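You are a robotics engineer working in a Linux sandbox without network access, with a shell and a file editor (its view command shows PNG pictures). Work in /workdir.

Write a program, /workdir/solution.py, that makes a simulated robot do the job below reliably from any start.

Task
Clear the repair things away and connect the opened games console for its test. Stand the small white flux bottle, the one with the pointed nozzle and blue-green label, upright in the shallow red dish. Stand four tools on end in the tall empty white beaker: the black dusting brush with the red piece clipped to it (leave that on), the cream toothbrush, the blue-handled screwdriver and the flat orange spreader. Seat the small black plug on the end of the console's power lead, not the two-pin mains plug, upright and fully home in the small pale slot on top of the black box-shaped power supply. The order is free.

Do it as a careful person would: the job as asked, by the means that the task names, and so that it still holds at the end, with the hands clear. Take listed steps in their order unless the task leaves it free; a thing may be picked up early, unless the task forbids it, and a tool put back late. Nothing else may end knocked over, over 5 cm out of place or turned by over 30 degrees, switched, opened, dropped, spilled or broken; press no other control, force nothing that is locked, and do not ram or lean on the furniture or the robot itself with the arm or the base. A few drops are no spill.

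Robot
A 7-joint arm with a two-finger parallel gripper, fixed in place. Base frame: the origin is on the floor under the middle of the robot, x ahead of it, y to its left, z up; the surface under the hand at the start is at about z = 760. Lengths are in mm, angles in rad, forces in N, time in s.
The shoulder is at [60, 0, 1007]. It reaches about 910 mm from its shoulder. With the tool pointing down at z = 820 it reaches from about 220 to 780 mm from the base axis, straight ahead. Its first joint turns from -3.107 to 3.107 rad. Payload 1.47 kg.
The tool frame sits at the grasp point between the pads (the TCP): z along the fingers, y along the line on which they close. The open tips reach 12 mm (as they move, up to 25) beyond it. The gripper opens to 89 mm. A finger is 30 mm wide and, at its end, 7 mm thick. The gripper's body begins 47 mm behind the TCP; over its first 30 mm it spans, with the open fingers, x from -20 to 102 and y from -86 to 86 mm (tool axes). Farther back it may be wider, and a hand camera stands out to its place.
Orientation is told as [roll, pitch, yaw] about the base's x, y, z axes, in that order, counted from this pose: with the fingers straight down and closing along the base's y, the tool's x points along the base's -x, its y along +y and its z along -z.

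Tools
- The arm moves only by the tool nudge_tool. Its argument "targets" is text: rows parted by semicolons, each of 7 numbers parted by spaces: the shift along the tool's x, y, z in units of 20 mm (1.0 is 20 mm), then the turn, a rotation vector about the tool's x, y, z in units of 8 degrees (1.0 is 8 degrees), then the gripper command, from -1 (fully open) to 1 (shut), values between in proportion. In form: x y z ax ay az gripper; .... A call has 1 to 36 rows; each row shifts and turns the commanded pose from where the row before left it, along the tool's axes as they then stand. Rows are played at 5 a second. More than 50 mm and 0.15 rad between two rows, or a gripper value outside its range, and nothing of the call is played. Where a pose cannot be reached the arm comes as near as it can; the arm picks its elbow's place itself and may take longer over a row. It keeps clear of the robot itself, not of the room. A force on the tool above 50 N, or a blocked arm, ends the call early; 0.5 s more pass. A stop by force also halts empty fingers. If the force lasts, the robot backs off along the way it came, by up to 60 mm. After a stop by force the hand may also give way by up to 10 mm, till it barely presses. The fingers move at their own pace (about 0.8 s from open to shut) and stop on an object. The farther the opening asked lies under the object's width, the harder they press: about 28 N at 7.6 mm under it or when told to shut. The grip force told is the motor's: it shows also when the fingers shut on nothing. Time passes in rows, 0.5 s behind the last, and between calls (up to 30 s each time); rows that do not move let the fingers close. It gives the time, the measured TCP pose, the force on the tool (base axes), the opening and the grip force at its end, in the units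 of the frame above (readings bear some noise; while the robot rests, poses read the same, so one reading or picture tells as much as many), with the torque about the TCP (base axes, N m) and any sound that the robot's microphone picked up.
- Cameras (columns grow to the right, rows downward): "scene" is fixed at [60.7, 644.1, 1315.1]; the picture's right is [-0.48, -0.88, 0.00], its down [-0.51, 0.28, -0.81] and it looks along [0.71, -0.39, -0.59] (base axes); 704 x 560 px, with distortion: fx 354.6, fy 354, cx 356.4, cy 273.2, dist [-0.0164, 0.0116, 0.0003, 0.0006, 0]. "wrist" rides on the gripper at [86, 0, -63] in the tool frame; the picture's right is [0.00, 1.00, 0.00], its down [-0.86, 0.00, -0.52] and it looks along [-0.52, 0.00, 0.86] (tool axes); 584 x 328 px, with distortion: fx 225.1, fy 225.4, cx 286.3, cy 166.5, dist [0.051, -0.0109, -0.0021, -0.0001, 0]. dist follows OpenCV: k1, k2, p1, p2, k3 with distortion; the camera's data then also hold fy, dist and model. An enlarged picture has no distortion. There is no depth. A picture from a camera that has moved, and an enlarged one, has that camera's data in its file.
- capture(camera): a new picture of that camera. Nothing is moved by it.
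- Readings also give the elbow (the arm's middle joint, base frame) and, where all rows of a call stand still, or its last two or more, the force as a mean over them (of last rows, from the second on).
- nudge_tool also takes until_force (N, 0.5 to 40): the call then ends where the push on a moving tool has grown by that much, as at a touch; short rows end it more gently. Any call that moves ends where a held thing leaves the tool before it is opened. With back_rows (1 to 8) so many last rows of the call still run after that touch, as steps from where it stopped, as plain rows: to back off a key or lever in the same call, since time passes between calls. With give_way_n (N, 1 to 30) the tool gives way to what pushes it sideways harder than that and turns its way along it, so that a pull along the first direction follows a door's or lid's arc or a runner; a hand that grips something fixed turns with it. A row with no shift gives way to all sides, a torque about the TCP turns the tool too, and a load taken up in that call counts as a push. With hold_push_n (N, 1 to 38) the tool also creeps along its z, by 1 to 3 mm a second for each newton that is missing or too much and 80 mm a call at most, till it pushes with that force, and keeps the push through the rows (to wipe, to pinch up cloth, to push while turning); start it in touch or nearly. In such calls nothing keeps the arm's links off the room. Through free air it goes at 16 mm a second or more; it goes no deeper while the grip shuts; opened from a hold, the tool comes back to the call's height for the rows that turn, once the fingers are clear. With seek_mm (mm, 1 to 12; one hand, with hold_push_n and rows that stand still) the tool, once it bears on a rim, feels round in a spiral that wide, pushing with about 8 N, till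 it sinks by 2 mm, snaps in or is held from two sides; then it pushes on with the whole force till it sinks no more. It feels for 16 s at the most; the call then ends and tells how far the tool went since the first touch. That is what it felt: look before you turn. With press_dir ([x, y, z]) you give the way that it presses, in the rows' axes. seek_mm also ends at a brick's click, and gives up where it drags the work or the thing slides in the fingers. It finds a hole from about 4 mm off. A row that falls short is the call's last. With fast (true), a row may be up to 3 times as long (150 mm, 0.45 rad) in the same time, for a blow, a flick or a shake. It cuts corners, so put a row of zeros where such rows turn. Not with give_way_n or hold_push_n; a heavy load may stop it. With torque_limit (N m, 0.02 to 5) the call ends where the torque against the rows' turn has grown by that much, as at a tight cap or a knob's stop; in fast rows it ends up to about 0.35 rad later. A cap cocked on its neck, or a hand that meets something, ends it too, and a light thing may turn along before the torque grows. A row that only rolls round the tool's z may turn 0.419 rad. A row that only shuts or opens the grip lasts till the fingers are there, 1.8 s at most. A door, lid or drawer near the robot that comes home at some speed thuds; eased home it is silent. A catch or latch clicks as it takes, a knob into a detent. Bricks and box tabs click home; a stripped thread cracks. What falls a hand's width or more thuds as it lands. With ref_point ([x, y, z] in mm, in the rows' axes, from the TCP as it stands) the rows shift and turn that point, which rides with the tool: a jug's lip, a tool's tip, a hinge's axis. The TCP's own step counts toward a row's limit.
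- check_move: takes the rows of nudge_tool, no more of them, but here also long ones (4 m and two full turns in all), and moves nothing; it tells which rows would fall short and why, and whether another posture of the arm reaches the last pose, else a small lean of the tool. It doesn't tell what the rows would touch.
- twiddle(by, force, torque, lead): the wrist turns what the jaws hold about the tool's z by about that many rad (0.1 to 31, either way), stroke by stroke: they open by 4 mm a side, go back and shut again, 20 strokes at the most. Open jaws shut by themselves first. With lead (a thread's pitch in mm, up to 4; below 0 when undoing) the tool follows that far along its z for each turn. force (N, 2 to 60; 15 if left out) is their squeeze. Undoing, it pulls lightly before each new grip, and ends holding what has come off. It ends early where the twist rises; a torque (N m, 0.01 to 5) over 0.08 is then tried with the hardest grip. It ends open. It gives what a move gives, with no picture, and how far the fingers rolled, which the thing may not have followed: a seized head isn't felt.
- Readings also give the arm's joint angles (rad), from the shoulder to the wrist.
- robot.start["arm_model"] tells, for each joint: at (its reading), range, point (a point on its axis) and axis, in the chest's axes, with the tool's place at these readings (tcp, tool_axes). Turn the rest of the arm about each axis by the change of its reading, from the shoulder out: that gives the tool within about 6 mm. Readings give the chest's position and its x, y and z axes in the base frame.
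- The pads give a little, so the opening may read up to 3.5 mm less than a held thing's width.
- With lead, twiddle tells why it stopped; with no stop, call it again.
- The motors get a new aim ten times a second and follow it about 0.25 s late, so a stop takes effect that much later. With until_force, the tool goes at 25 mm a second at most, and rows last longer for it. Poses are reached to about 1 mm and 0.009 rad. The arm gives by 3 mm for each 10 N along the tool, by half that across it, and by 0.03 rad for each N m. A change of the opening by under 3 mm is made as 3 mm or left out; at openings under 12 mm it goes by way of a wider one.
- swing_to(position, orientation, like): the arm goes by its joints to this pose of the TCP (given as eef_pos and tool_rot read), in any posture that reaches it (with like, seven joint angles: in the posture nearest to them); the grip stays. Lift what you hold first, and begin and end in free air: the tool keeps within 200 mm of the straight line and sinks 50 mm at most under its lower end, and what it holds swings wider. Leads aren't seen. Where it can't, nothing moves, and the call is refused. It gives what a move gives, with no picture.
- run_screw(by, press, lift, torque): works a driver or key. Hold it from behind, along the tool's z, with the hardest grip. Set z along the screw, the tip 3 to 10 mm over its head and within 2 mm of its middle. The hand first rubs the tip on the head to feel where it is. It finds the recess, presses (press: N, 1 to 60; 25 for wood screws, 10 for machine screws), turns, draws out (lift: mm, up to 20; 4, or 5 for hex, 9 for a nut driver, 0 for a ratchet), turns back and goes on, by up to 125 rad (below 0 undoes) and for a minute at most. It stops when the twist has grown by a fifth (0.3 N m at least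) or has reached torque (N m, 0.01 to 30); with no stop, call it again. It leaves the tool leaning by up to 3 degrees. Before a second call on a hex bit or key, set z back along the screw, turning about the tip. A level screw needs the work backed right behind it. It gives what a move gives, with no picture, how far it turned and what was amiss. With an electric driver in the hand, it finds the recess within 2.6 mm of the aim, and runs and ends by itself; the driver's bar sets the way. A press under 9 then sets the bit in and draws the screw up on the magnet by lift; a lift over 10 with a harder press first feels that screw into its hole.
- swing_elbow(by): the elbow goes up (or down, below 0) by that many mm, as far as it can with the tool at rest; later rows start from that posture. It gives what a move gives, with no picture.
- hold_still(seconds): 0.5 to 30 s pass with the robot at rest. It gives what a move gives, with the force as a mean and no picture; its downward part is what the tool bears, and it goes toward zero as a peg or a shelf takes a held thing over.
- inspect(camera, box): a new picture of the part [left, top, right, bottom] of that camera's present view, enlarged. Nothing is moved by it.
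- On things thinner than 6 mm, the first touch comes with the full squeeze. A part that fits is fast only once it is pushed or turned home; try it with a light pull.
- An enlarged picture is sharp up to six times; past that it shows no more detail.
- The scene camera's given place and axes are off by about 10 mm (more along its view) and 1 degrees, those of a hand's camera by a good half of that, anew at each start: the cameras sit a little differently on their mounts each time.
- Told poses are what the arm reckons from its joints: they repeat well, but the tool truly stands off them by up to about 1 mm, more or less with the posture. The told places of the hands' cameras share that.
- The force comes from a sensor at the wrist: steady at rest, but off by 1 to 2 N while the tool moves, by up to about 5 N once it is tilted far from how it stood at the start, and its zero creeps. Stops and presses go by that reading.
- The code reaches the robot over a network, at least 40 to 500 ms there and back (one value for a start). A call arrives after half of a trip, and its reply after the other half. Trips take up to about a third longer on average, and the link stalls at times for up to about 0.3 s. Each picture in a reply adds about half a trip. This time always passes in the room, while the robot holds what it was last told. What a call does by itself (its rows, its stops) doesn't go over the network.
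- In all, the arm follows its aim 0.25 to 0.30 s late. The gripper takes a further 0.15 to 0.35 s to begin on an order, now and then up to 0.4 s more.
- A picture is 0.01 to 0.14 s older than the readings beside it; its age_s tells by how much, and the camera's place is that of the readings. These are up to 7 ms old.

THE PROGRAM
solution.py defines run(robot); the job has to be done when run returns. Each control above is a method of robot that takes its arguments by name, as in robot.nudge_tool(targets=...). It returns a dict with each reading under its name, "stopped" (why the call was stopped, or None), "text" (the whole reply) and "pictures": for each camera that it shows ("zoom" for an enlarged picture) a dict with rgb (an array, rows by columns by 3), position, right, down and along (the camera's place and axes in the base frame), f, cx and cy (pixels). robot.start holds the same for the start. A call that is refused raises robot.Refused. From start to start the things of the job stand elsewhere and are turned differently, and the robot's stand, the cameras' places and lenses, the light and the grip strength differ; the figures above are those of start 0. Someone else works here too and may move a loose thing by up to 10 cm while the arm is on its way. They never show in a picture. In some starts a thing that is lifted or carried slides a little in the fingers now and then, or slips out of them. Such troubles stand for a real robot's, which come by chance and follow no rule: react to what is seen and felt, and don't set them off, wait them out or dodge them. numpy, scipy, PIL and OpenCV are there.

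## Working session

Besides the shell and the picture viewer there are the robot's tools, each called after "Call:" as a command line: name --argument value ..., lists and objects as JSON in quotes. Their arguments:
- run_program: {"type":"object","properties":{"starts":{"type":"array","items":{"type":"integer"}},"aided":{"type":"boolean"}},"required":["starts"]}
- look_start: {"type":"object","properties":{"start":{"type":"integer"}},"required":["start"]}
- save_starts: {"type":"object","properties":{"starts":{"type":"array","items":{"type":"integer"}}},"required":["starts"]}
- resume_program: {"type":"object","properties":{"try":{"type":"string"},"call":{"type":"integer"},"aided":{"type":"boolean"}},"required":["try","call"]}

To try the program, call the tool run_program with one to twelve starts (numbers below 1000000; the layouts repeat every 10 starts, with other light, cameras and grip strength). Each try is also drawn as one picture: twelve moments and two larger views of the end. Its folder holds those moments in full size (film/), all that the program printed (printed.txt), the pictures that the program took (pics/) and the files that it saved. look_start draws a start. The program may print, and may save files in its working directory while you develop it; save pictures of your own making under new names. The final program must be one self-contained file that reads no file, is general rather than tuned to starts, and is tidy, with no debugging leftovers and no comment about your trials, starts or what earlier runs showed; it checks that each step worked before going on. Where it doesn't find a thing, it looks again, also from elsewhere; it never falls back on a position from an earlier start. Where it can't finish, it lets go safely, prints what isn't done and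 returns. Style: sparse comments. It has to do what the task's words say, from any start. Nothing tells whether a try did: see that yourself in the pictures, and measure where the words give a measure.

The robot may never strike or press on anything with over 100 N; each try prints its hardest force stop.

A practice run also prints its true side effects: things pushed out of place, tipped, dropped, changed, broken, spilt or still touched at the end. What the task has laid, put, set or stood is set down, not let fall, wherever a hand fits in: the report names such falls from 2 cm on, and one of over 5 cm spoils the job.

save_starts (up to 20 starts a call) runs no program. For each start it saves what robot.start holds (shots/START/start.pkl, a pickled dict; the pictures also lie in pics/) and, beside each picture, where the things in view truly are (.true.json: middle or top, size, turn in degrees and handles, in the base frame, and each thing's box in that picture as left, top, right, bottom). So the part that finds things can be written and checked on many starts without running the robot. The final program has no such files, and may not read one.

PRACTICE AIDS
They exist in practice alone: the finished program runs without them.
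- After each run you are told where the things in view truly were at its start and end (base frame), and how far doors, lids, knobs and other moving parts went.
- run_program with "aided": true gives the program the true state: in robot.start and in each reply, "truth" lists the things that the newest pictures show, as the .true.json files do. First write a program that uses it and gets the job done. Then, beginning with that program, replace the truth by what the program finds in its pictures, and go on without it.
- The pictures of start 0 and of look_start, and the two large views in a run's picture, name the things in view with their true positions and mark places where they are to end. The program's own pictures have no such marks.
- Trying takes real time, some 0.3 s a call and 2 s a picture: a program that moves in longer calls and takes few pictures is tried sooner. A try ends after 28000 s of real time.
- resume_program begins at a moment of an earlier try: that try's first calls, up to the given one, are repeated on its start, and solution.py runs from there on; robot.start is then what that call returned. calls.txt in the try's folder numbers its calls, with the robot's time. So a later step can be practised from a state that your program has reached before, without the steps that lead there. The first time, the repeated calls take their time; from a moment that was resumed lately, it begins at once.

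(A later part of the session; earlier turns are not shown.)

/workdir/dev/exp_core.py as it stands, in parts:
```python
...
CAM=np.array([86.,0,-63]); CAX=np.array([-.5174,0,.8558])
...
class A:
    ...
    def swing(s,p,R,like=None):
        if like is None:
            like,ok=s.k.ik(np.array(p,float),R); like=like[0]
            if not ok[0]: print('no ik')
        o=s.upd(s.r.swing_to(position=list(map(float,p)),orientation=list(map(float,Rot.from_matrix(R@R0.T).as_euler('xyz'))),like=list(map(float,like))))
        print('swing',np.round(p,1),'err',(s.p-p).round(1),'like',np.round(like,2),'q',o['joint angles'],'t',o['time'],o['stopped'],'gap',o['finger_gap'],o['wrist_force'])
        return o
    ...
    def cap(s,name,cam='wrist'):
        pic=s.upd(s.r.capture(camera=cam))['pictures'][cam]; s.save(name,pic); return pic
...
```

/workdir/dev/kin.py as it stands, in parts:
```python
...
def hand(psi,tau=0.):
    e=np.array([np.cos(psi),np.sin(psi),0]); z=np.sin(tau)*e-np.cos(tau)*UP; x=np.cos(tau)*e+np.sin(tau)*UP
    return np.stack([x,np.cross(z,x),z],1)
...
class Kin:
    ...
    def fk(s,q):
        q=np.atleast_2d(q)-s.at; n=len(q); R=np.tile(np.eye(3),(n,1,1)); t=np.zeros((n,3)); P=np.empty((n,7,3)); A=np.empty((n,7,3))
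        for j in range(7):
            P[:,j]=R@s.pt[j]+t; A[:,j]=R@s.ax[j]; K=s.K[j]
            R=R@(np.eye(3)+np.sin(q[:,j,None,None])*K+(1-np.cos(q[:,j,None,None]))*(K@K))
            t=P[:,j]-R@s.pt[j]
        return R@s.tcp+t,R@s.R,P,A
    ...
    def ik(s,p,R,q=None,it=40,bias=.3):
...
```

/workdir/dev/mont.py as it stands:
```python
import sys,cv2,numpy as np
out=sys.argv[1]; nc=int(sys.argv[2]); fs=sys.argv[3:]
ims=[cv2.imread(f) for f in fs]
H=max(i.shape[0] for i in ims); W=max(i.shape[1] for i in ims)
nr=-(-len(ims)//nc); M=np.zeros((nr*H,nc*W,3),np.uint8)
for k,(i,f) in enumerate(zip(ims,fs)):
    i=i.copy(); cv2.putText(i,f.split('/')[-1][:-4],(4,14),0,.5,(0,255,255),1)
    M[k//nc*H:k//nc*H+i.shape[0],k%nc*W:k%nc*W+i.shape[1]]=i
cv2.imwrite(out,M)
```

View /workdir/start0/pics/000_scene.png

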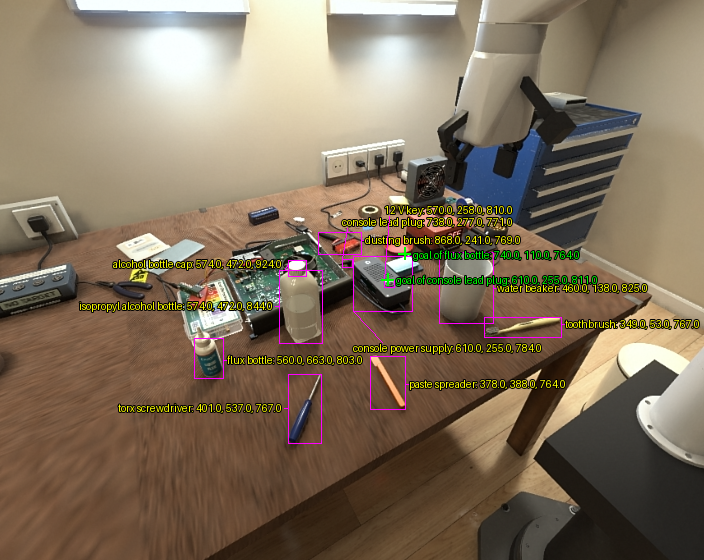

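View /workdir/start0/pics/000_wrist.png

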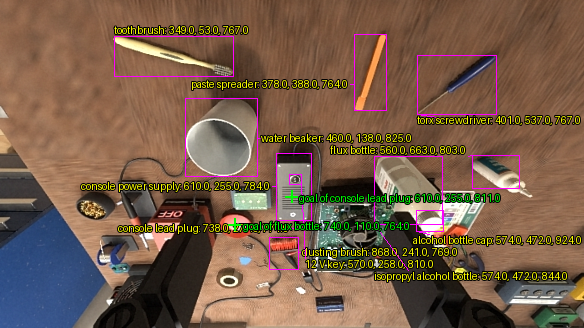

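```bash
cd /workdir; cat dev/tab.py; python3 dev/tab.py | head -80; ls runs/012_start0; cat runs/012_start0/printed.txt; cat solution.py | sed -n '/^def run/,$p'
```

```text
import json,pickle,glob
for s in range(20):
    d=pickle.load(open(f'shots/{s}/start.pkl','rb'))
    T={}
    for c in('scene','wrist'):
        for t in json.load(open(f'shots/{s}/pics/000_{c}.true.json'))['things']: T[t['name']]=t
    print('==',s,d['eef_pos'],d['tool_rot'],d['pictures']['scene']['position'],d['pictures']['scene']['along'],d['chest position'],d['joint angles'])
    if s<11:
      for n,t in T.items(): print('   ',n,t.get('centre',t.get('top')),t.get('size'),t.get('yaw'),t.get('tilt'),t.get('foot_top_z'))
== 0 [393.0, 244.6, 1126.0] [0.0, 0.0, 0.0] [  60.7  644.1 1315.1] [ 0.7083 -0.3909 -0.5878] [0.0, -0.0, 1007.0] [0.761, -0.202, -0.11, 1.799, -0.023, 1.545, -2.487]
    flux bottle [560.0, 663.0, 803.0] [35.0, 35.0, 86.0] -145.0 0 [760.0, 846.0]
    screw dish [740.0, 110.0, 764.0] [51.0, 51.0] -90.0 None None
    dusting brush [868.0, 241.0, 769.0] [77.0, 132.0, 19.0] -81.0 0 [760.0, 779.0]
    water beaker [460.0, 138.0, 825.0] [96.0, 94.0, 130.0] -8.0 0 [760.0, 890.0]
    toothbrush [349.0, 53.0, 767.0] [189.0, 16.0, 15.0] -104.0 0 [760.0, 775.0]
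    torx screwdriver [401.0, 537.0, 767.0] [131.0, 17.0, 15.0] -45.0 0 [760.0, 775.0]
    paste spreader [378.0, 388.0, 764.0] [125.0, 15.0, 9.0] -8.0 0 [760.0, 769.0]
    console lead plug [738.0, 277.0, 771.0] [27.0, 11.0, 19.0] -89.0 11 [759.0, 783.0]
    console power supply [610.0, 255.0, 784.0] [156.0, 70.0, 48.0] 180.0 0 [760.0, 808.0]
    alcohol bottle cap [574.0, 472.0, 924.0] [32.0, 32.0, 16.0] -89.0 0 [916.0, 932.0]
    12 V key [570.0, 258.0, 810.0] None None None None
    isopropyl alcohol bottle [574.0, 472.0, 844.0] [62.0, 62.0, 169.0] -89.0 0 [760.0, 929.0]
== 1 [375.7, 110.5, 1103.1] [0.0, 0.0, 0.0] [ 397.   639.9 1313.2] [-0.1966 -0.6701 -0.7158] [-0.1, -0.0, 1007.0] [1.288, -0.656, -0.641, 2.084, -0.374, 1.609, -2.402]
    flux bottle [543.0, 535.0, 803.0] [35.0, 35.0, 86.0] -104.0 0 [760.0, 846.0]
    screw dish [690.0, -90.0, 764.0] [51.0, 51.0] -90.0 None None
    dusting brush [818.0, 41.0, 769.0] [77.0, 132.0, 19.0] -81.0 0 [760.0, 779.0]
    water beaker [402.0, -281.0, 825.0] [96.0, 94.0, 130.0] 127.0 0 [760.0, 890.0]
    toothbrush [318.0, 20.0, 767.0] [189.0, 16.0, 15.0] 154.0 0 [760.0, 775.0]
    torx screwdriver [447.0, 290.0, 767.0] [131.0, 17.0, 15.0] -109.0 0 [760.0, 775.0]
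    paste spreader [394.0, -136.0, 764.0] [125.0, 15.0, 9.0] 18.0 0 [760.0, 769.0]
    console lead plug [688.0, 77.0, 771.0] [27.0, 11.0, 19.0] -89.0 11 [759.0, 783.0]
    console power supply [560.0, 55.0, 784.0] [156.0, 70.0, 48.0] 180.0 0 [760.0, 808.0]
    alcohol bottle cap [524.0, 272.0, 924.0] [32.0, 32.0, 16.0] -89.0 0 [916.0, 932.0]
    12 V key [520.0, 58.0, 810.0] None None None None
    isopropyl alcohol bottle [524.0, 272.0, 844.0] [62.0, 62.0, 169.0] -89.0 0 [760.0, 929.0]
    console front cover [580.0, 251.0, 785.0] [257.0, 60.0, 50.0] -90.0 0 [760.0, 810.0]
    cooling fan rotor [675.0, 213.0, 813.0] None None None None
    practice board [605.0, -45.0, 770.0] [96.0, 64.0, 20.0] -90.0 0 [760.0, 780.0]
== 2 [347.4, 278.9, 1207.4] [-0.002, 0.002, 0.0] [  58.1  495.  1472.2] [ 0.5322 -0.3319 -0.7789] [0.0, -0.0, 1007.2] [0.766, -0.154, 0.003, 1.506, 0.0, 1.791, -2.37]
    flux bottle [373.0, 487.0, 803.0] [35.0, 35.0, 86.0] -122.0 0 [760.0, 846.0]
    screw dish [740.0, 60.0, 764.0] [51.0, 51.0] -90.0 None None
    dusting brush [868.0, 191.0, 769.0] [77.0, 132.0, 19.0] -81.0 0 [760.0, 779.0]
    water beaker [358.0, -92.0, 825.0] [96.0, 94.0, 130.0] -53.0 0 [760.0, 890.0]
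    toothbrush [410.0, 155.0, 767.0] [189.0, 16.0, 15.0] -90.0 0 [760.0, 775.0]
    torx screwdriver [373.0, 607.0, 767.0] [131.0, 17.0, 15.0] 110.0 0 [760.0, 775.0]
    paste spreader [301.0, 346.0, 764.0] [125.0, 15.0, 9.0] -87.0 0 [760.0, 769.0]
    console lead plug [738.0, 227.0, 771.0] [27.0, 11.0, 19.0] -89.0 11 [759.0, 783.0]
    console power supply [610.0, 205.0, 784.0] [156.0, 70.0, 48.0] 180.0 0 [760.0, 808.0]
    alcohol bottle cap [574.0, 422.0, 924.0] [32.0, 32.0, 16.0] -89.0 0 [916.0, 932.0]
    flux bottle nozzle cap [373.0, 487.0, 857.0] [27.0, 27.0, 39.0] -122.0 0 [838.0, 877.0]
== 3 [374.1, 67.2, 1114.5] [0.0, 0.0, 0.0] [ 225.5  642.4 1312.1] [ 0.365  -0.5035 -0.7831] [-0.0, -0.0, 1007.0] [1.211, -0.716, -0.634, 2.073, -0.401, 1.672, -2.478]
    flux bottle [442.0, 741.0, 803.0] [35.0, 35.0, 86.0] -156.0 0 [760.0, 846.0]
    screw dish [690.0, 110.0, 764.0] [51.0, 51.0] -90.0 None None
    dusting brush [818.0, 241.0, 769.0] [77.0, 132.0, 19.0] -81.0 0 [760.0, 779.0]
    water beaker [364.0, -119.0, 825.0] [96.0, 94.0, 130.0] -103.0 0 [760.0, 890.0]
    toothbrush [366.0, 493.0, 767.0] [189.0, 16.0, 15.0] 37.0 0 [760.0, 775.0]
    torx screwdriver [406.0, 348.0, 767.0] [131.0, 17.0, 15.0] -75.0 0 [760.0, 775.0]
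    paste spreader [289.0, 133.0, 764.0] [125.0, 15.0, 9.0] -111.0 0 [760.0, 769.0]
    console lead plug [688.0, 277.0, 771.0] [27.0, 11.0, 19.0] -89.0 11 [759.0, 783.0]
    console power supply [560.0, 255.0, 784.0] [156.0, 70.0, 48.0] 180.0 0 [760.0, 808.0]
    soldering station power key [640.0, 28.0, 846.0] None None None None
    soldering iron lead [530.0, -6.0, 769.0] None None None None
    12 V key [520.0, 258.0, 810.0] None None None None
    temperature dial [682.0, -24.0, 853.0] None None None None
    practice board [605.0, 155.0, 770.0] [96.0, 64.0, 20.0] -90.0 0 [760.0, 780.0]
    soldering station [670.0, 0.0, 802.0] [110.0, 125.0, 84.0] -90.0 0 [760.0, 844.0]
== 4 [390.4, -28.1, 1181.7] [-0.002, 0.0, 0.0] [  61.2  644.1 1315.8] [ 0.7408 -0.3895 -0.5473] [-0.1, 0.1, 1006.9] [1.175, -0.695, -0.714, 1.789, -0.457, 1.883, -2.704]
    flux bottle [505.0, 557.0, 803.0] [35.0, 35.0, 86.0] 111.0 0 [760.0, 846.0]
    screw dish [690.0, 110.0, 764.0] [51.0, 51.0] -90.0 None None
    dusting brush [818.0, 241.0, 769.0] [77.0, 132.0, 19.0] -81.0 0 [760.0, 779.0]
    water beaker [371.0, 43.0, 825.0] [96.0, 94.0, 130.0] 10.0 0 [760.0, 890.0]
    toothbrush [309.0, 340.0, 767.0] [189.0, 16.0, 15.0] 162.0 0 [760.0, 775.0]
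    torx screwdriver [420.0, 539.0, 767.0] [131.0, 17.0, 15.0] -53.0 0 [760.0, 775.0]
    paste spreader [257.0, 131.0, 764.0] [125.0, 15.0, 9.0] 79.0 0 [760.0, 769.0]
    console lead plug [688.0, 277.0, 771.0] [27.0, 11.0, 19.0] -89.0 11 [759.0, 783.0]
    console power supply [560.0, 255.0, 784.0] [156.0, 70.0, 48.0] 180.0 0 [760.0, 808.0]
    soldering station power key [640.0, 28.0, 846.0] None None None None
    soldering iron lead [530.0, -6.0, 769.0] None None None None
    temperature dial [682.0, -24.0, 853.0] None None None None
== 5 [99.3, 427.1, 1201.5] [0.0, 0.0, 0.0] [ 397.9  644.3 1470.2] [-0.1442 -0.3788 -0.9142] [-0.1, -0.1, 1007.0] [1.471, -0.065, 0.007, 1.431, 0.0, 1.777, -1.662]
    flux bottle [425.0, 401.0, 803.0] [35.0, 35.0, 86.0] 120.0 0 [760.0, 846.0]
    screw dish [690.0, 160.0, 764.0] [51.0, 51.0] -90.0 None None
    dusting brush [818.0, 291.0, 769.0] [77.0, 132.0, 19.0] -81.0 0 [760.0, 779.0]
    water beaker [329.0, -84.0, 825.0] [96.0, 94.0, 130.0] 106.0 0 [760.0, 890.0]
    toothbrush [313.0, 612.0, 767.0] [189.0, 16.0, 15.0] 141.0 0 [760.0, 775.0]
    torx screwdriver [381.0, 760.0, 767.0] [131.0, 17.0, 15.0] 145.0 0 [760.0, 775.0]
    paste spreader [298.0, 420.0, 764.0] [125.0, 15.0, 9.0] -122.0 0 [760.0, 769.0]
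    console lead plug [688.0, 327.0, 771.0] [27.0, 11.0, 19.0] -89.0 11 [759.0, 783.0]
    console power supply [560.0, 305.0, 784.0] [156.0, 70.0, 48.0] 180.0 0 [760.0, 808.0]
b_held.pkl
b_held.png
b_held_full.pkl
b_held_full.png
b_lift.pkl
b_lift.png
b_look.pkl
b_look.png
b_look_full.pkl
b_look_full.png
b_pre.pkl
b_pre.png
b_pre2.pkl
b_pre2.png
b_pre2_full.pkl
b_pre2_full.png
b_pre_full.pkl
b_pre_full.png
b_sc.pkl
b_sc.png
b_sc0.pkl
b_sc0.png
b_sc0_full.pkl
b_sc0_full.png
calls.txt
film
film.png
pics
printed.txt
s0.pkl
s0.png
solution.py
swing [755.9 220.1 914.1] err [ 0.2  0.4 -0.2] like [ 0.32  0.64 -0.    1.47 -0.13  0.57  0.26] q [0.34, 0.646, -0.028, 1.464, -0.103, 0.571, 0.236] t 4.3 None gap 88.9 [-0.1, 0.1, -0.2]
go [805.2 228.  829.1] err [ 0.9 -0.4  1.9] [-0.004 -0.002 -0.006] F [-0.3, 0.1, 0.0] M [-0.02, -0.01, 0.02] gap 88.9 0.1 t 6.8
go [805.2 228.  784.1] err [-0.8  0.3 -0.4] [ 0.002 -0.003  0.004] F [-0.1, 0.3, 0.1] M [-0.04, 0.02, 0.01] gap 88.9 0.0 t 11.3
grip 0 67.5 27.8 [0.0, 0.2, 2.1]
  TRUE dusting brush ([870.0, 240.0, 770.0], -80.0, 0, [760.0, 779.0])
  TRUE keycap puller ([843.0, 255.0, 780.0], -80.0, 0, [775.0, 784.0])
go [804.5 228.7 824.2] err [-1.2 -0.7 -0.8] [0.003 0.004 0.001] F [-0.1, 0.6, -0.5] M [-0.07, 0.02, -0.01] gap 67.5 27.7 t 16.0
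  TRUE dusting brush ([869.0, 239.0, 809.0], -80.0, 0, [799.0, 818.0])
  TRUE keycap puller ([842.0, 254.0, 819.0], -80.0, 0, [814.0, 823.0])
go [745.2 208.  934.1] err [ 0.7  1.  -0.4] [-0.003  0.001  0.002] F [-0.2, 0.3, -0.2] M [-0.04, 0.02, 0.0] gap 67.5 27.5 t 17.9
foot-head [  2.14650936  21.73282059 -96.95915123]
no ik
Traceback (most recent call last):
  File "solution.py", line 130, in run
    a.swing(p2+[0,0,190],R2); a.cap('b_hang'); a.show(n)
    ~~~~~~~^^^^^^^^^^^^^^^^^
  File "solution.py", line 91, in swing
    o=s.upd(s.r.swing_to(position=list(map(float,p)),orientation=list(map(float,Rot.from_matrix(R@R0.T).as_euler('xyz'))),like=list(map(float,like))))
            ~~~~~~~~~~~~^^^^^^^^^^^^^^^^^^^^^^^^^^^^^^^^^^^^^^^^^^^^^^^^^^^^^^^^^^^^^^^^^^^^^^^^^^^^^^^^^^^^^^^^^^^^^^^^^^^^^^^^^^^^^^^^^^^^^^^^^^^^^
Refused: it found no way there; nothing moved
def run(robot):
    a=A(robot); a.cap('s0','scene')
    C=lambda n:np.array(a.T[n]['centre'])
    B=C('water beaker'); br=C('dusting brush')
    n='dusting brush'
    bar=br+[787-818,233-241,0]; nrm=heading(9*D)
    psi=9*D; al=27*D; R=hand(psi,al)
    tips=bar-nrm*33
    front=np.array([15,0,tip(75)]); low=np.array([-15,0,tip(75)])
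    p=tips+nrm*22-R@front; p[2]=TABLE+2-(R@low)[2]
    a.swing(p+[0,0,130]-heading(psi)*50,R); a.zoom('b_look',br,150)
    a.go(p+[0,0,45],R); a.zoom('b_pre',tips,170); a.zoom('b_sc0',tips+[-20,20,40],58,'scene')
    a.go(p,R,step=5,until_force=3); a.zoom('b_pre2',tips,170); a.zoom('b_sc',tips+[-20,20,40],58,'scene')
    a.grip(0); a.zoom('b_held',tips,170); a.show(n,'keycap puller'); Rg=a.R; pg=a.p
    a.go(a.p+[0,0,40],R,step=15); a.cap('b_lift'); a.show(n,'keycap puller')
    a.go(p+[-60,-20,150],R)
    foot=Rg.T@(br+[880-818,268-241,-2]-pg); head=Rg.T@(bar-pg)
    lean=7*D; psiB=20*D; R2=hand(psiB,al-90*D+lean)
    v=R2@(foot-head); print('foot-head',v)
    h=np.array([B[0],B[1],764-v[2]])-heading(psiB)*2
    p2=h-R2@head; p2[2]=893-(R2@front)[2]
    a.swing(p2+[0,0,190],R2); a.cap('b_hang'); a.show(n)
    a.go(p2+[0,0,140],R2); a.cap('b_hover')
    a.go(p2+[0,0,30],R2,step=10,until_force=2); a.zoom('b_in0',B+[0,0,90],58,'scene'); a.cap('b_mid')
    a.go(p2,R2,step=4,until_force=2); a.zoom('b_in',B+[0,0,90],58,'scene'); a.show(n,'water beaker')
    a.grip(89); a.zoom('b_open',B+[0,0,90],58,'scene'); a.show(n,'water beaker','keycap puller')
    a.go(a.p+[0,0,40],R2,step=6); a.go(a.p+[0,0,100],R2)
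    R=hand(90*D,31*D); a.swing(look([B[0],B[1],890],230,R),R); a.zoom('b_done',B,90); a.show(n,'water beaker','keycap puller')
```

```bash
cd /workdir; python3 dev/mont.py v/m.png 2 runs/012_start0/b_look.png runs/012_start0/b_pre.png runs/012_start0/b_pre2.png runs/012_start0/b_held.png runs/012_start0/b_lift.png runs/012_start0/b_sc.png; python3 dev/mont.py v/m2.png 3 shots/{0,1,2,3,4,5}/pics/*_scene.png 2>&1 | tail -1; ls shots/0/pics
```

```text
000_scene.json
000_scene.png
000_scene.true.json
000_wrist.json
000_wrist.png
000_wrist.true.json
```

View /workdir/v/m.png

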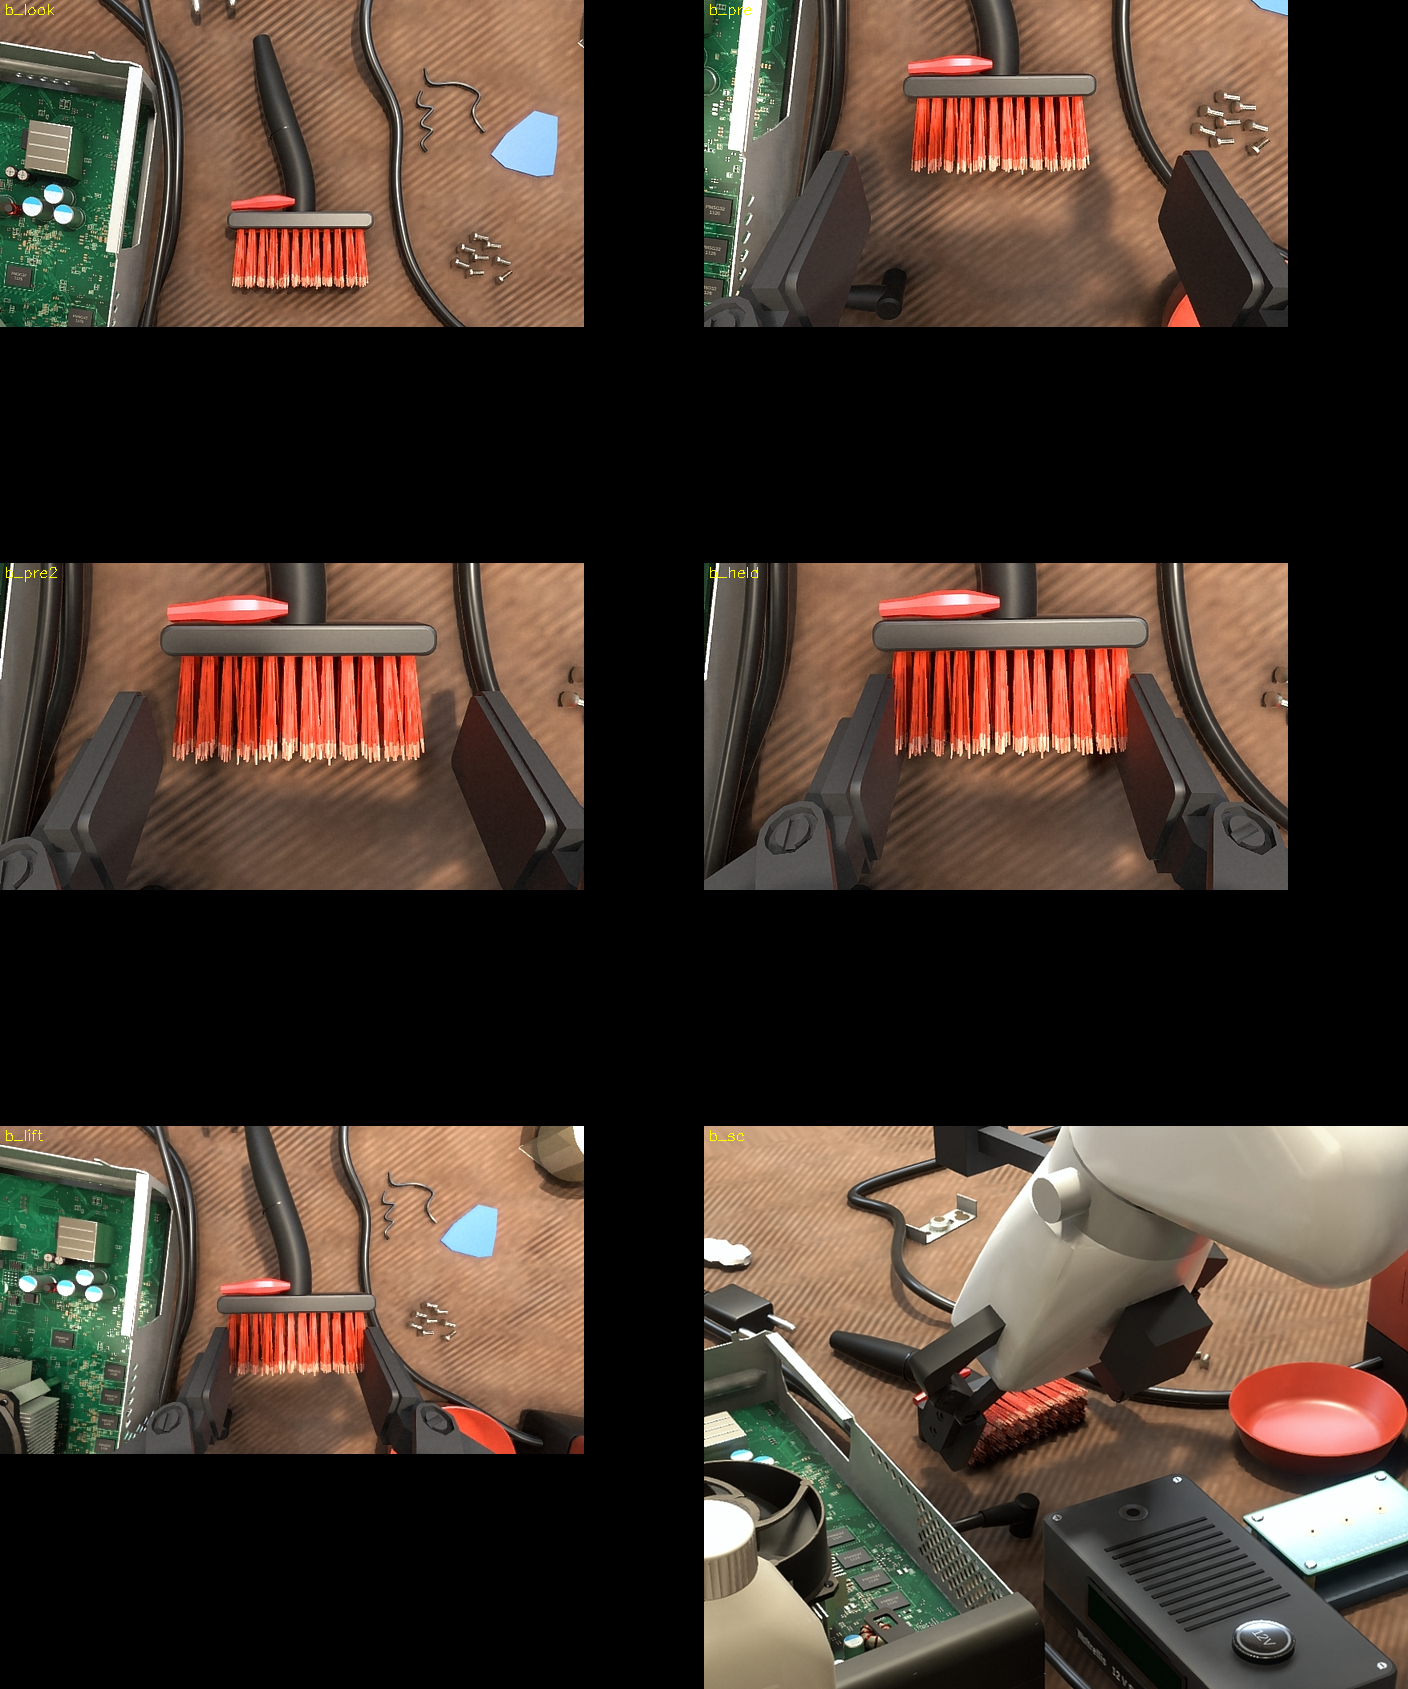

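View /workdir/v/m2.png

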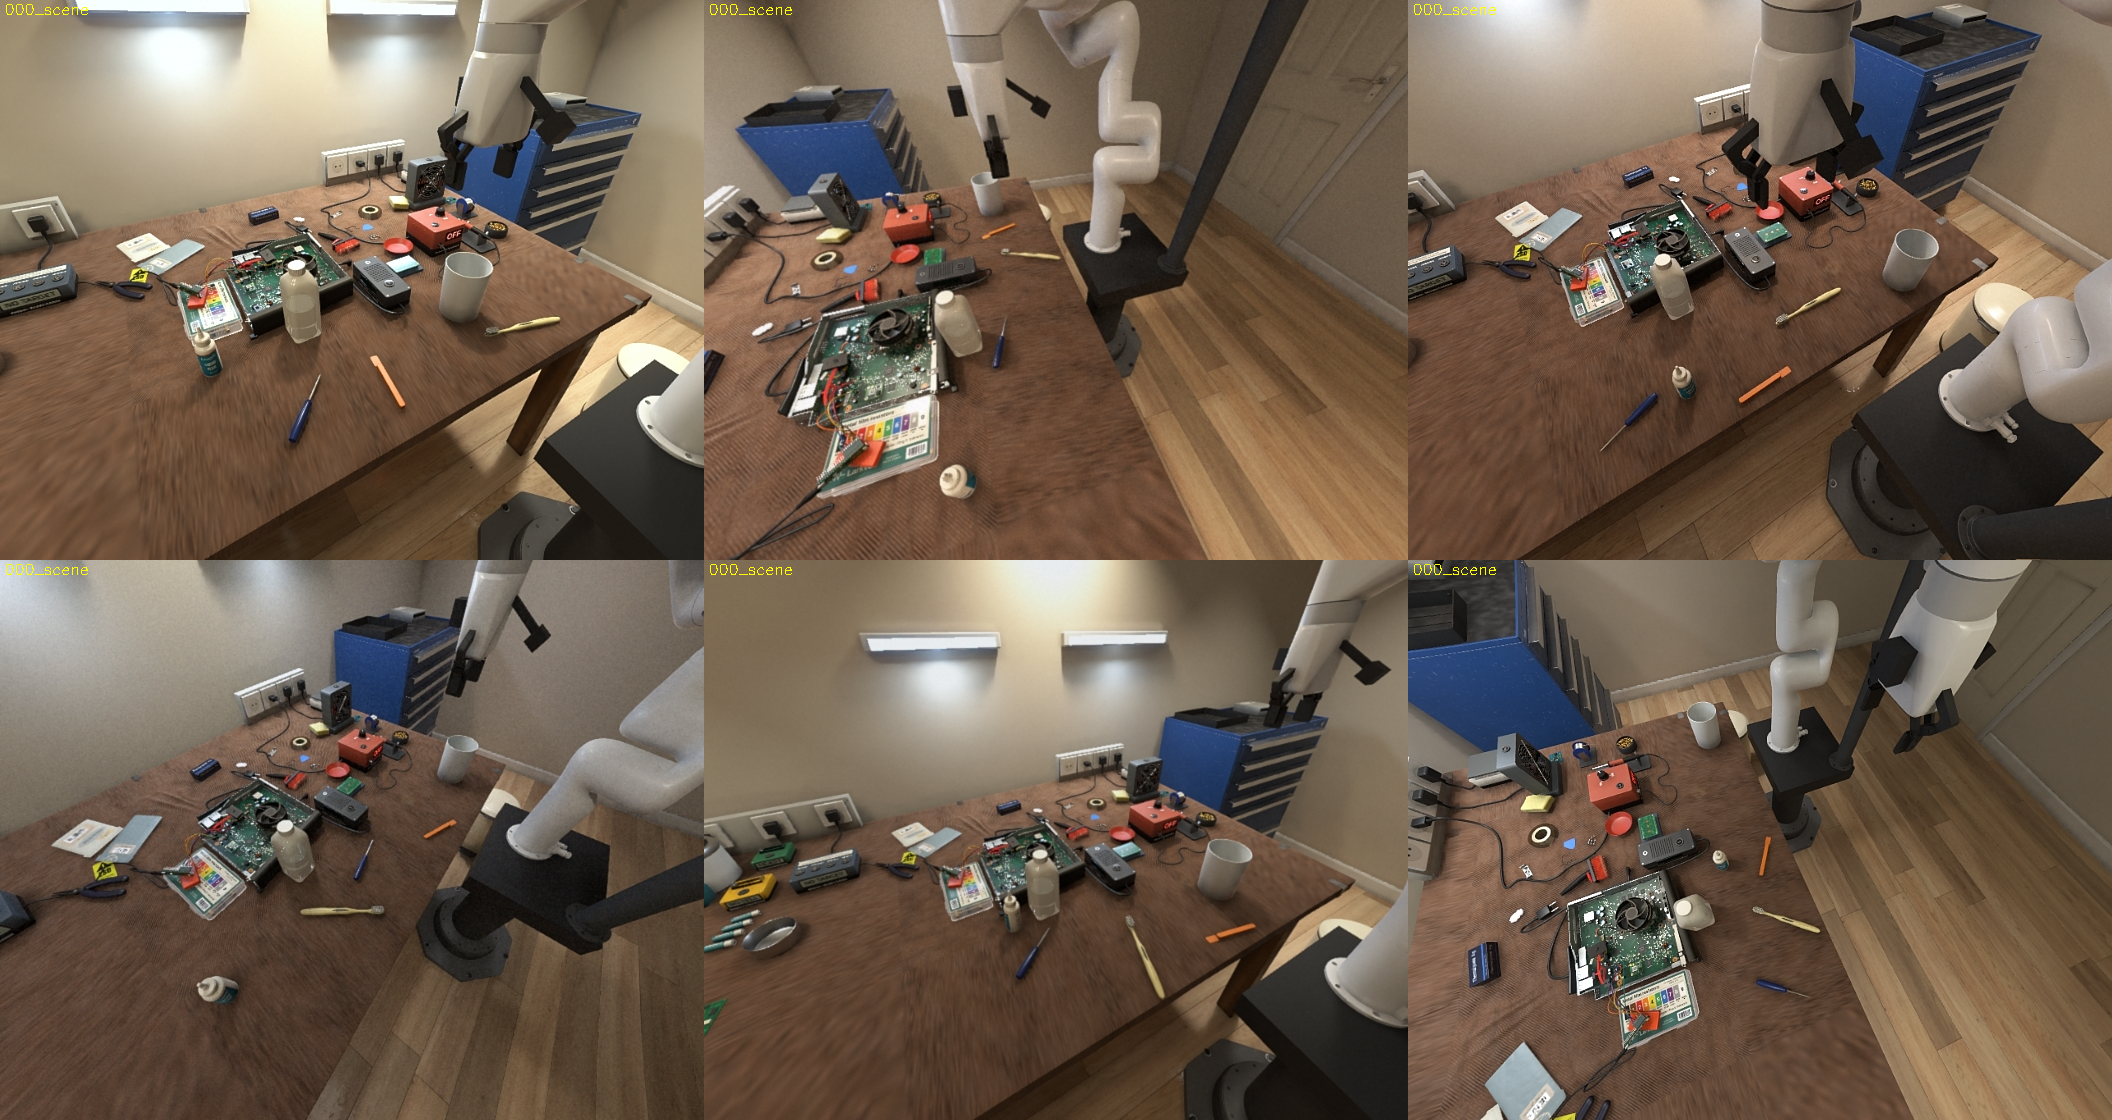

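```bash
cd /workdir; python3 dev/tab.py | sed -n '81,400p' | grep -E "==|flux bottle \[|beaker|toothbrush|torx|spreader|console power supply|dusting" | cut -c1-170
```

```text
== 6 [318.0, 335.7, 1141.7] [-0.003, 0.0, -0.002] [ 400.3  642.8 1310.7] [ 0.0193 -0.4739 -0.8803] [-0.1, -0.0, 1006.9] [0.888, -0.152, 0.026, 1.703, 0.002, 1.593, -2.227
    flux bottle [375.0, 545.0, 803.0] [35.0, 35.0, 86.0] 111.0 0 [760.0, 846.0]
    dusting brush [818.0, 291.0, 769.0] [77.0, 132.0, 19.0] -81.0 0 [760.0, 779.0]
    water beaker [390.0, -61.0, 825.0] [96.0, 94.0, 130.0] 47.0 0 [760.0, 890.0]
    toothbrush [285.0, 356.0, 767.0] [189.0, 16.0, 15.0] 155.0 0 [760.0, 775.0]
    torx screwdriver [335.0, 715.0, 767.0] [131.0, 17.0, 15.0] 142.0 0 [760.0, 775.0]
    paste spreader [411.0, 202.0, 764.0] [125.0, 15.0, 9.0] 79.0 0 [760.0, 769.0]
    console power supply [560.0, 305.0, 784.0] [156.0, 70.0, 48.0] 180.0 0 [760.0, 808.0]
== 7 [345.5, 236.8, 1195.6] [0.0, 0.0, 0.0] [  60.   497.  1473.1] [ 0.6606 -0.1982 -0.7241] [0.1, -0.2, 1007.0] [0.764, -0.271, -0.056, 1.656, -0.016, 1.756, -2.433]
    flux bottle [420.0, 344.0, 803.0] [35.0, 35.0, 86.0] -152.0 0 [760.0, 846.0]
    dusting brush [818.0, 191.0, 769.0] [77.0, 132.0, 19.0] -81.0 0 [760.0, 779.0]
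    water beaker [394.0, -167.0, 825.0] [96.0, 94.0, 130.0] 83.0 0 [760.0, 890.0]
    toothbrush [339.0, 367.0, 767.0] [189.0, 16.0, 15.0] 105.0 0 [760.0, 775.0]
    torx screwdriver [368.0, 595.0, 767.0] [131.0, 17.0, 15.0] -123.0 0 [760.0, 775.0]
    paste spreader [400.0, 184.0, 764.0] [125.0, 15.0, 9.0] -92.0 0 [760.0, 769.0]
    console power supply [560.0, 205.0, 784.0] [156.0, 70.0, 48.0] 180.0 0 [760.0, 808.0]
== 8 [285.1, 228.7, 1190.0] [-0.002, 0.002, 0.0] [  58.8  495.4 1472.6] [ 0.5846 -0.3076 -0.7507] [0.2, -0.1, 1007.0] [0.801, -0.435, -0.005, 1.81, -0.002, 1.768, -2.347]
    flux bottle [394.0, 472.0, 803.0] [35.0, 35.0, 86.0] -59.0 0 [760.0, 846.0]
    dusting brush [818.0, 241.0, 769.0] [77.0, 132.0, 19.0] -81.0 0 [760.0, 779.0]
    water beaker [298.0, -4.0, 825.0] [96.0, 94.0, 130.0] -169.0 0 [760.0, 890.0]
    toothbrush [286.0, 418.0, 767.0] [189.0, 16.0, 15.0] 110.0 0 [760.0, 775.0]
    torx screwdriver [443.0, 699.0, 767.0] [131.0, 17.0, 15.0] 49.0 0 [760.0, 775.0]
    paste spreader [331.0, 239.0, 764.0] [125.0, 15.0, 9.0] -146.0 0 [760.0, 769.0]
    console power supply [560.0, 255.0, 784.0] [156.0, 70.0, 48.0] 180.0 0 [760.0, 808.0]
== 9 [395.4, 173.2, 1138.3] [0.0, 0.001, 0.0] [  57.5  643.3 1472.7] [ 0.4948 -0.4448 -0.7465] [0.1, -0.0, 1007.0] [1.285, -0.403, -0.613, 1.857, -0.227, 1.62, -2.442]
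    flux bottle [357.0, 640.0, 803.0] [35.0, 35.0, 86.0] 113.0 0 [760.0, 846.0]
    dusting brush [818.0, 191.0, 769.0] [77.0, 132.0, 19.0] -81.0 0 [760.0, 779.0]
    water beaker [354.0, -125.0, 825.0] [96.0, 94.0, 130.0] -86.0 0 [760.0, 890.0]
    toothbrush [268.0, 211.0, 767.0] [189.0, 16.0, 15.0] -122.0 0 [760.0, 775.0]
    torx screwdriver [419.0, 496.0, 767.0] [131.0, 17.0, 15.0] 132.0 0 [760.0, 775.0]
    paste spreader [308.0, 372.0, 764.0] [125.0, 15.0, 9.0] 79.0 0 [760.0, 769.0]
    console power supply [560.0, 205.0, 784.0] [156.0, 70.0, 48.0] 180.0 0 [760.0, 808.0]
== 10 [384.1, 78.4, 1185.9] [0.0, 0.0, 0.0] [ 225.2  640.  1314. ] [ 0.3475 -0.6637 -0.6624] [0.2, 0.1, 1007.0] [1.415, -0.639, -0.695, 1.773, -0.41, 1.862, -2.44]
    flux bottle [560.0, 663.0, 803.0] [35.0, 35.0, 86.0] -145.0 0 [760.0, 846.0]
    dusting brush [868.0, 241.0, 769.0] [77.0, 132.0, 19.0] -81.0 0 [760.0, 779.0]
    water beaker [460.0, 138.0, 825.0] [96.0, 94.0, 130.0] -8.0 0 [760.0, 890.0]
    toothbrush [349.0, 53.0, 767.0] [189.0, 16.0, 15.0] -104.0 0 [760.0, 775.0]
    torx screwdriver [401.0, 537.0, 767.0] [131.0, 17.0, 15.0] -45.0 0 [760.0, 775.0]
    paste spreader [378.0, 388.0, 764.0] [125.0, 15.0, 9.0] -8.0 0 [760.0, 769.0]
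    console power supply [610.0, 255.0, 784.0] [156.0, 70.0, 48.0] 180.0 0 [760.0, 808.0]
== 11 [293.2, 129.7, 1206.1] [0.0, 0.0, -0.001] [ 224.9  638.9 1315.1] [ 0.3237 -0.7366 -0.5938] [0.1, 0.0, 1006.9] [1.061, -0.623, -0.297, 1.854, -0.18, 1.885, -2.379]
== 12 [370.0, 219.8, 1121.3] [0.0, 0.0, 0.0] [ 220.2  641.9 1471.2] [ 0.0072 -0.5348 -0.8449] [0.1, -0.1, 1007.1] [0.934, -0.328, -0.255, 1.918, -0.08, 1.541, -2.445]
== 13 [166.7, 326.4, 1152.8] [0.0, 0.0, 0.0] [ 397.7  644.6 1470.1] [-0.1533 -0.3596 -0.9204] [0.0, -0.1, 1007.0] [1.199, -0.41, 0.04, 1.904, 0.017, 1.646, -1.904]
== 14 [394.2, 236.9, 1205.2] [-0.002, 0.0, 0.003] [  60.2  496.7 1473.4] [ 0.6771 -0.2224 -0.7015] [0.0, -0.1, 1007.2] [0.637, -0.126, -0.017, 1.484, -0.003, 1.785, -2.52
== 15 [441.6, 174.7, 1140.3] [0.0, 0.0, 0.0] [ 403.9  496.2 1469.9] [ 0.2648 -0.2495 -0.9315] [-0.1, 0.0, 1006.8] [1.279, -0.237, -0.721, 1.723, -0.155, 1.599, -2.573]
== 16 [391.3, 0.6, 1113.8] [-0.002, 0.0, -0.001] [  59.8  498.8 1472.5] [ 0.646  -0.0792 -0.7592] [0.1, 0.0, 1006.9] [1.22, -0.798, -0.738, 2.037, -0.511, 1.731, -2.574]
== 17 [383.5, 314.7, 1178.8] [0.0, 0.0, 0.0] [  53.8  641.7 1472. ] [ 0.2517 -0.5526 -0.7945] [0.1, 0.1, 1006.8] [0.74, -0.019, 0.031, 1.449, 0.002, 1.712, -2.37]
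== 18 [404.1, -5.0, 1198.3] [0.0, 0.0, 0.0] [ 226.3  493.5 1471.9] [ 0.4178 -0.4284 -0.8012] [-0.0, -0.0, 1007.0] [1.464, -0.74, -0.787, 1.674, -0.548, 1.979, -2.553]
== 19 [417.7, 61.3, 1124.6] [0.0, 0.0, 0.0] [ 404.6  494.9 1470.6] [ 0.3046 -0.3369 -0.8909] [-0.0, 0.1, 1006.9] [1.141, -0.532, -0.689, 1.941, -0.33, 1.623, -2.635]
```

View /workdir/runs/012_start0/film.png

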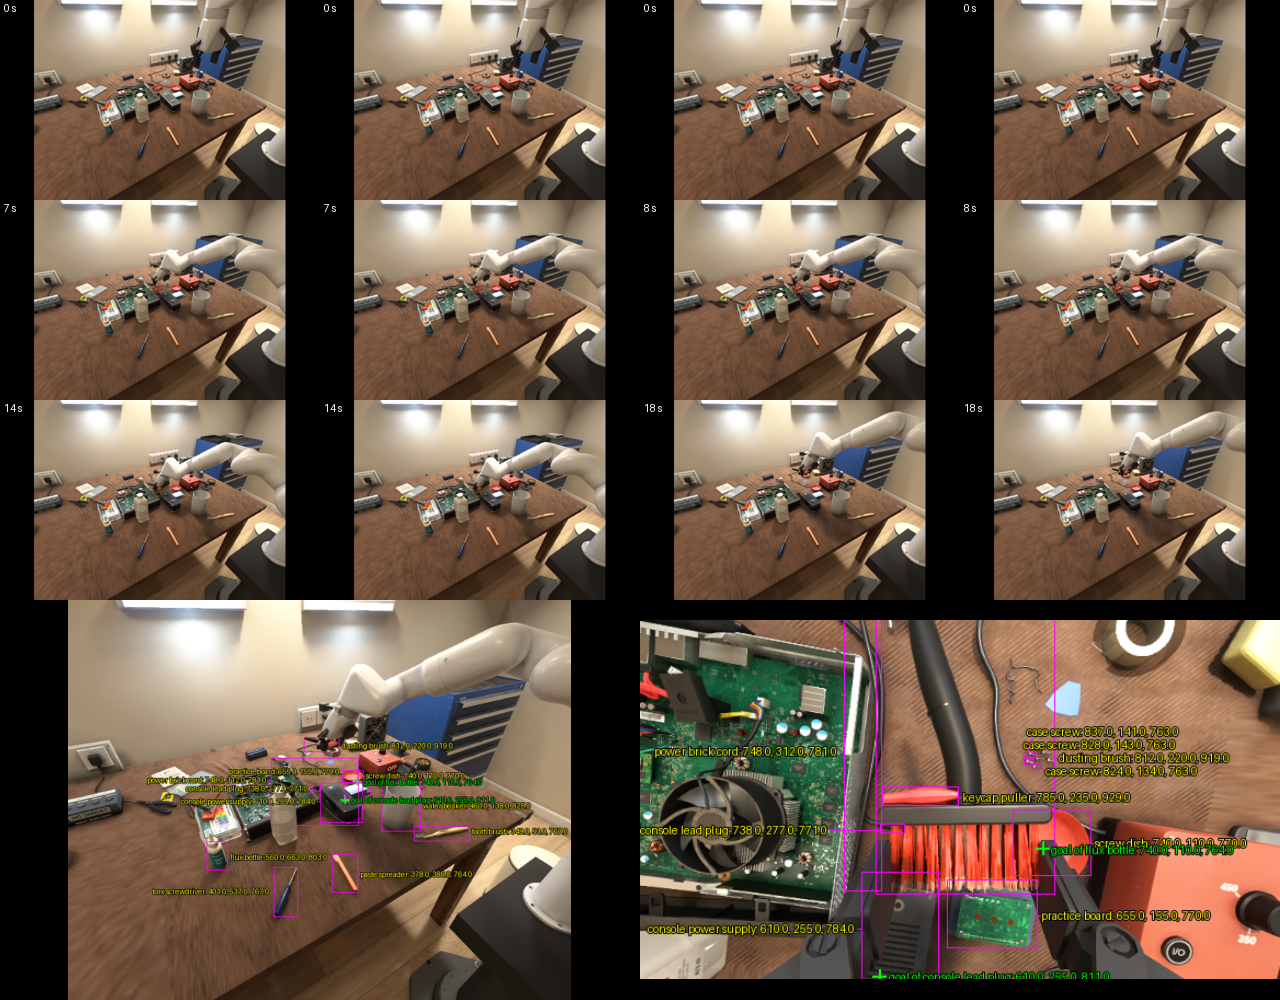

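```bash
cd /workdir; ls runs/012_start0/film runs/012_start0/pics; cat runs/012_start0/calls.txt | cut -c1-200 | head -20; python3 - <<'E'
import pickle
d=pickle.load(open('shots/0/start.pkl','rb'))
for k,v in d.items():
    if k!='pictures': print(k,str(v)[:1500])
print({k:(v if k!='rgb' else v.shape) for k,v in d['pictures']['wrist'].items()})
E
```

```text
runs/012_start0/film:
00_0s.png
01_0s.png
02_0s.png
03_0s.png
04_7s.png
05_7s.png
06_8s.png
07_8s.png
08_14s.png
09_14s.png
10_18s.png
11_18s.png

runs/012_start0/pics:
000_scene.json
000_scene.png
000_wrist.json
000_wrist.png
001_scene.json
001_scene.png
003_wrist.json
003_wrist.png
004_zoom.json
004_zoom.png
007_wrist.json
007_wrist.png
008_zoom.json
008_zoom.png
009_scene.json
009_scene.png
010_zoom.json
010_zoom.png
012_wrist.json
012_wrist.png
013_zoom.json
013_zoom.png
014_zoom.json
014_zoom.png
017_wrist.json
017_wrist.png
018_zoom.json
018_zoom.png
020_wrist.json
020_wrist.png
1 0.1 s capture
2 4.3 s swing_to
3 4.4 s capture
4 4.7 s inspect
5 6.8 s nudge_tool
6 7.0 s capture
7 7.2 s inspect
8 7.5 s capture
9 7.8 s inspect
10 11.3 s nudge_tool
11 11.5 s capture
12 11.7 s inspect
13 12.0 s inspect
14 14.2 s nudge_tool
15 14.4 s capture
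16 14.7 s inspect
17 16.0 s nudge_tool
18 16.2 s capture
19 17.9 s nudge_tool
stopped None
text time: 0.0
eef_pos: [393.0, 244.6, 1126.0]
tool_rot: [0.0, 0.0, 0.0]
wrist_force: [0.0, 0.0, 0.0]
torque: [0.0, 0.0, 0.0]
finger_gap: 88.9
grip_force: 0.1
joint angles: [0.761, -0.202, -0.11, 1.799, -0.023, 1.545, -2.487]
elbow: [58.0, -10.1, 1305.1]
chest position: [0.0, -0.0, 1007.0]
chest axes: [[1.0, -0.0002, 0.0], [0.0002, 1.0, 0.0], [0.0, 0.0, 1.0]]
time 0.0
eef_pos [393.0, 244.6, 1126.0]
tool_rot [0.0, 0.0, 0.0]
wrist_force [0.0, 0.0, 0.0]
torque [0.0, 0.0, 0.0]
finger_gap 88.9
grip_force 0.1
joint angles [0.761, -0.202, -0.11, 1.799, -0.023, 1.545, -2.487]
elbow [58.0, -10.1, 1305.1]
chest position [0.0, -0.0, 1007.0]
chest axes [[1.0, -0.0002, 0.0], [0.0002, 1.0, 0.0], [0.0, 0.0, 1.0]]
arm_model {'at': [0.76061, -0.20316, -0.10926, 1.79926, -0.02182, 1.54479, -2.48779], 'range': [[-3.05433, 3.05433], [-2.02458, 2.05949], [-3.05433, 3.05433], [-0.05236, 3.15905], [-3.05433, 3.05433], [-1.65806, 3.10669], [-3.05433, 3.05433]], 'point': [[60.0, 0.0, 0.0], [60.0, 0.0, 0.0], [17.2, -40.8, 287.0], [58.1, -9.7, 297.5], [332.5, 198.5, 365.9], [332.5, 198.5, 365.9], [392.8, 244.7, 268.8]], 'axis': [[0.0, 0.0, 1.0], [-0.6893, 0.7245, 0.0], [-0.1462, -0.1391, 0.9794], [-0.6078, 0.7938, 0.022], [0.7934, 0.6082, -0.0265], [-0.6084, 0.7936, 0.0001], [-0.0005, -0.0002, -1.0]], 'slides': [False, False, False, False, False, False, False], 'tcp': [392.7, 244.7, 119.0], 'tool_axes': [[-1.0, -0.0002, 0.0005], [-0.0002, 1.0, -0.0002], [-0.0005, -0.0002, -1.0]]}
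{'position': array([ 306. ,  244.5, 1189.1]), 'right': array([-2.e-04,  1.e+00,  6.e-04]), 'down': array([ 8.558e-01, -1.000e-04,  5.174e-01]), 'along': array([ 5.174e-01,  6.000e-04, -8.558e-01]), 'f': 225.1, 'cx': 286.3, 'cy': 166.5, 'fy': 225.4, 'dist': array([ 0.051 , -0.0109, -0.0021, -0.0001,  0.    ]), 'model': 'radial', 'age_s': 0.023, 'rgb': (328, 584, 3)}
```

```bash
cd /workdir; cat > dev/t1.py <<'E'
import sys,pickle; sys.path.insert(0,'dev')
exec(open('dev/kin.py').read()); exec(open('dev/exp_core.py').read())
k=Kin(pickle.load(open('shots/0/start.pkl','rb')))
V=[(70,430,1130,30,20),(58,700,1120,-20,38),(35,400,1170,-70,31),(25,690,1160,40,31),(0,680,1150,-45,25),(-5,380,1170,70,31),(-35,520,1150,0,10)]
for az,r,z,dp,tau in V:
    R=hand((az+dp)*D,tau*D); c=np.array([60+r*np.cos(az*D),r*np.sin(az*D),z]); p=c-R@CAM
    q,ok=k.ik(p,R); P=k.fk(q)[2][0]
    print(c.round(),p.round(),ok,q.round(2),P[5].round())
E
python3 dev/t1.py
```

```text
[ 207.  404. 1130.] [ 217.  346. 1041.] [ True] [[ 1.03 -0.55 -0.    2.43  0.27  1.02 -0.83]] [ 185.  205. 1256.]
[ 431.  594. 1120.] [ 408.  576. 1017.] [ True] [[ 1.07  0.29 -0.    1.77 -0.52  0.51  0.78]] [ 288.  414. 1179.]
[ 388.  229. 1170.] [ 354.  253. 1072.] [ True] [[ 1.03 -0.34  0.    2.17 -0.55  1.39  1.76]] [ 217.  258. 1291.]
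[ 685.  292. 1160.] [ 668.  254. 1062.] [ True] [[ 0.28  0.35  0.    1.48  0.48  1.   -1.05]] [ 541.  138. 1254.]
[ 740.    0. 1150.] [ 704.   36. 1057.] [ True] [[ 0.17  0.37 -0.    1.41 -0.39  1.13  1.08]] [ 560.   86. 1265.]
[ 439.  -33. 1170.] [ 421.  -71. 1072.] [ True] [[-0.53 -0.41 -0.    2.22  0.55  1.41 -1.77]] [ 305. -143. 1291.]
[ 486. -298. 1150.] [ 426. -256. 1073.] [ True] [[-0.61 -0.25  0.    2.05  0.    1.17  0.  ]] [ 329. -188. 1303.]
```

```bash
cd /workdir; cat dev/kin.py dev/exp_core.py > solution.py; cat >> solution.py <<'E'
def run(robot):
    a=A(robot)
    sc=np.array(robot.start['pictures']['scene']['position']); print('scene',sc)
    R=hand(75*D,85*D); a.swing([150,330,1200],R); a.cap('up0')
    R=hand(130*D,85*D); a.swing([150,330,1200],R); a.cap('up1')
    R=hand(60*D,0); a.swing([300,350,1100],R)
    for dz in (250,150,0):
        rows=a.rows(sc-[0,0,dz],R,step=45)
        o=robot.check_move(targets='; '.join(' '.join('%.4f'%v for v in r) for r in rows)); print(dz,o['text'],list(o))
E
```

```text
(no output)
```

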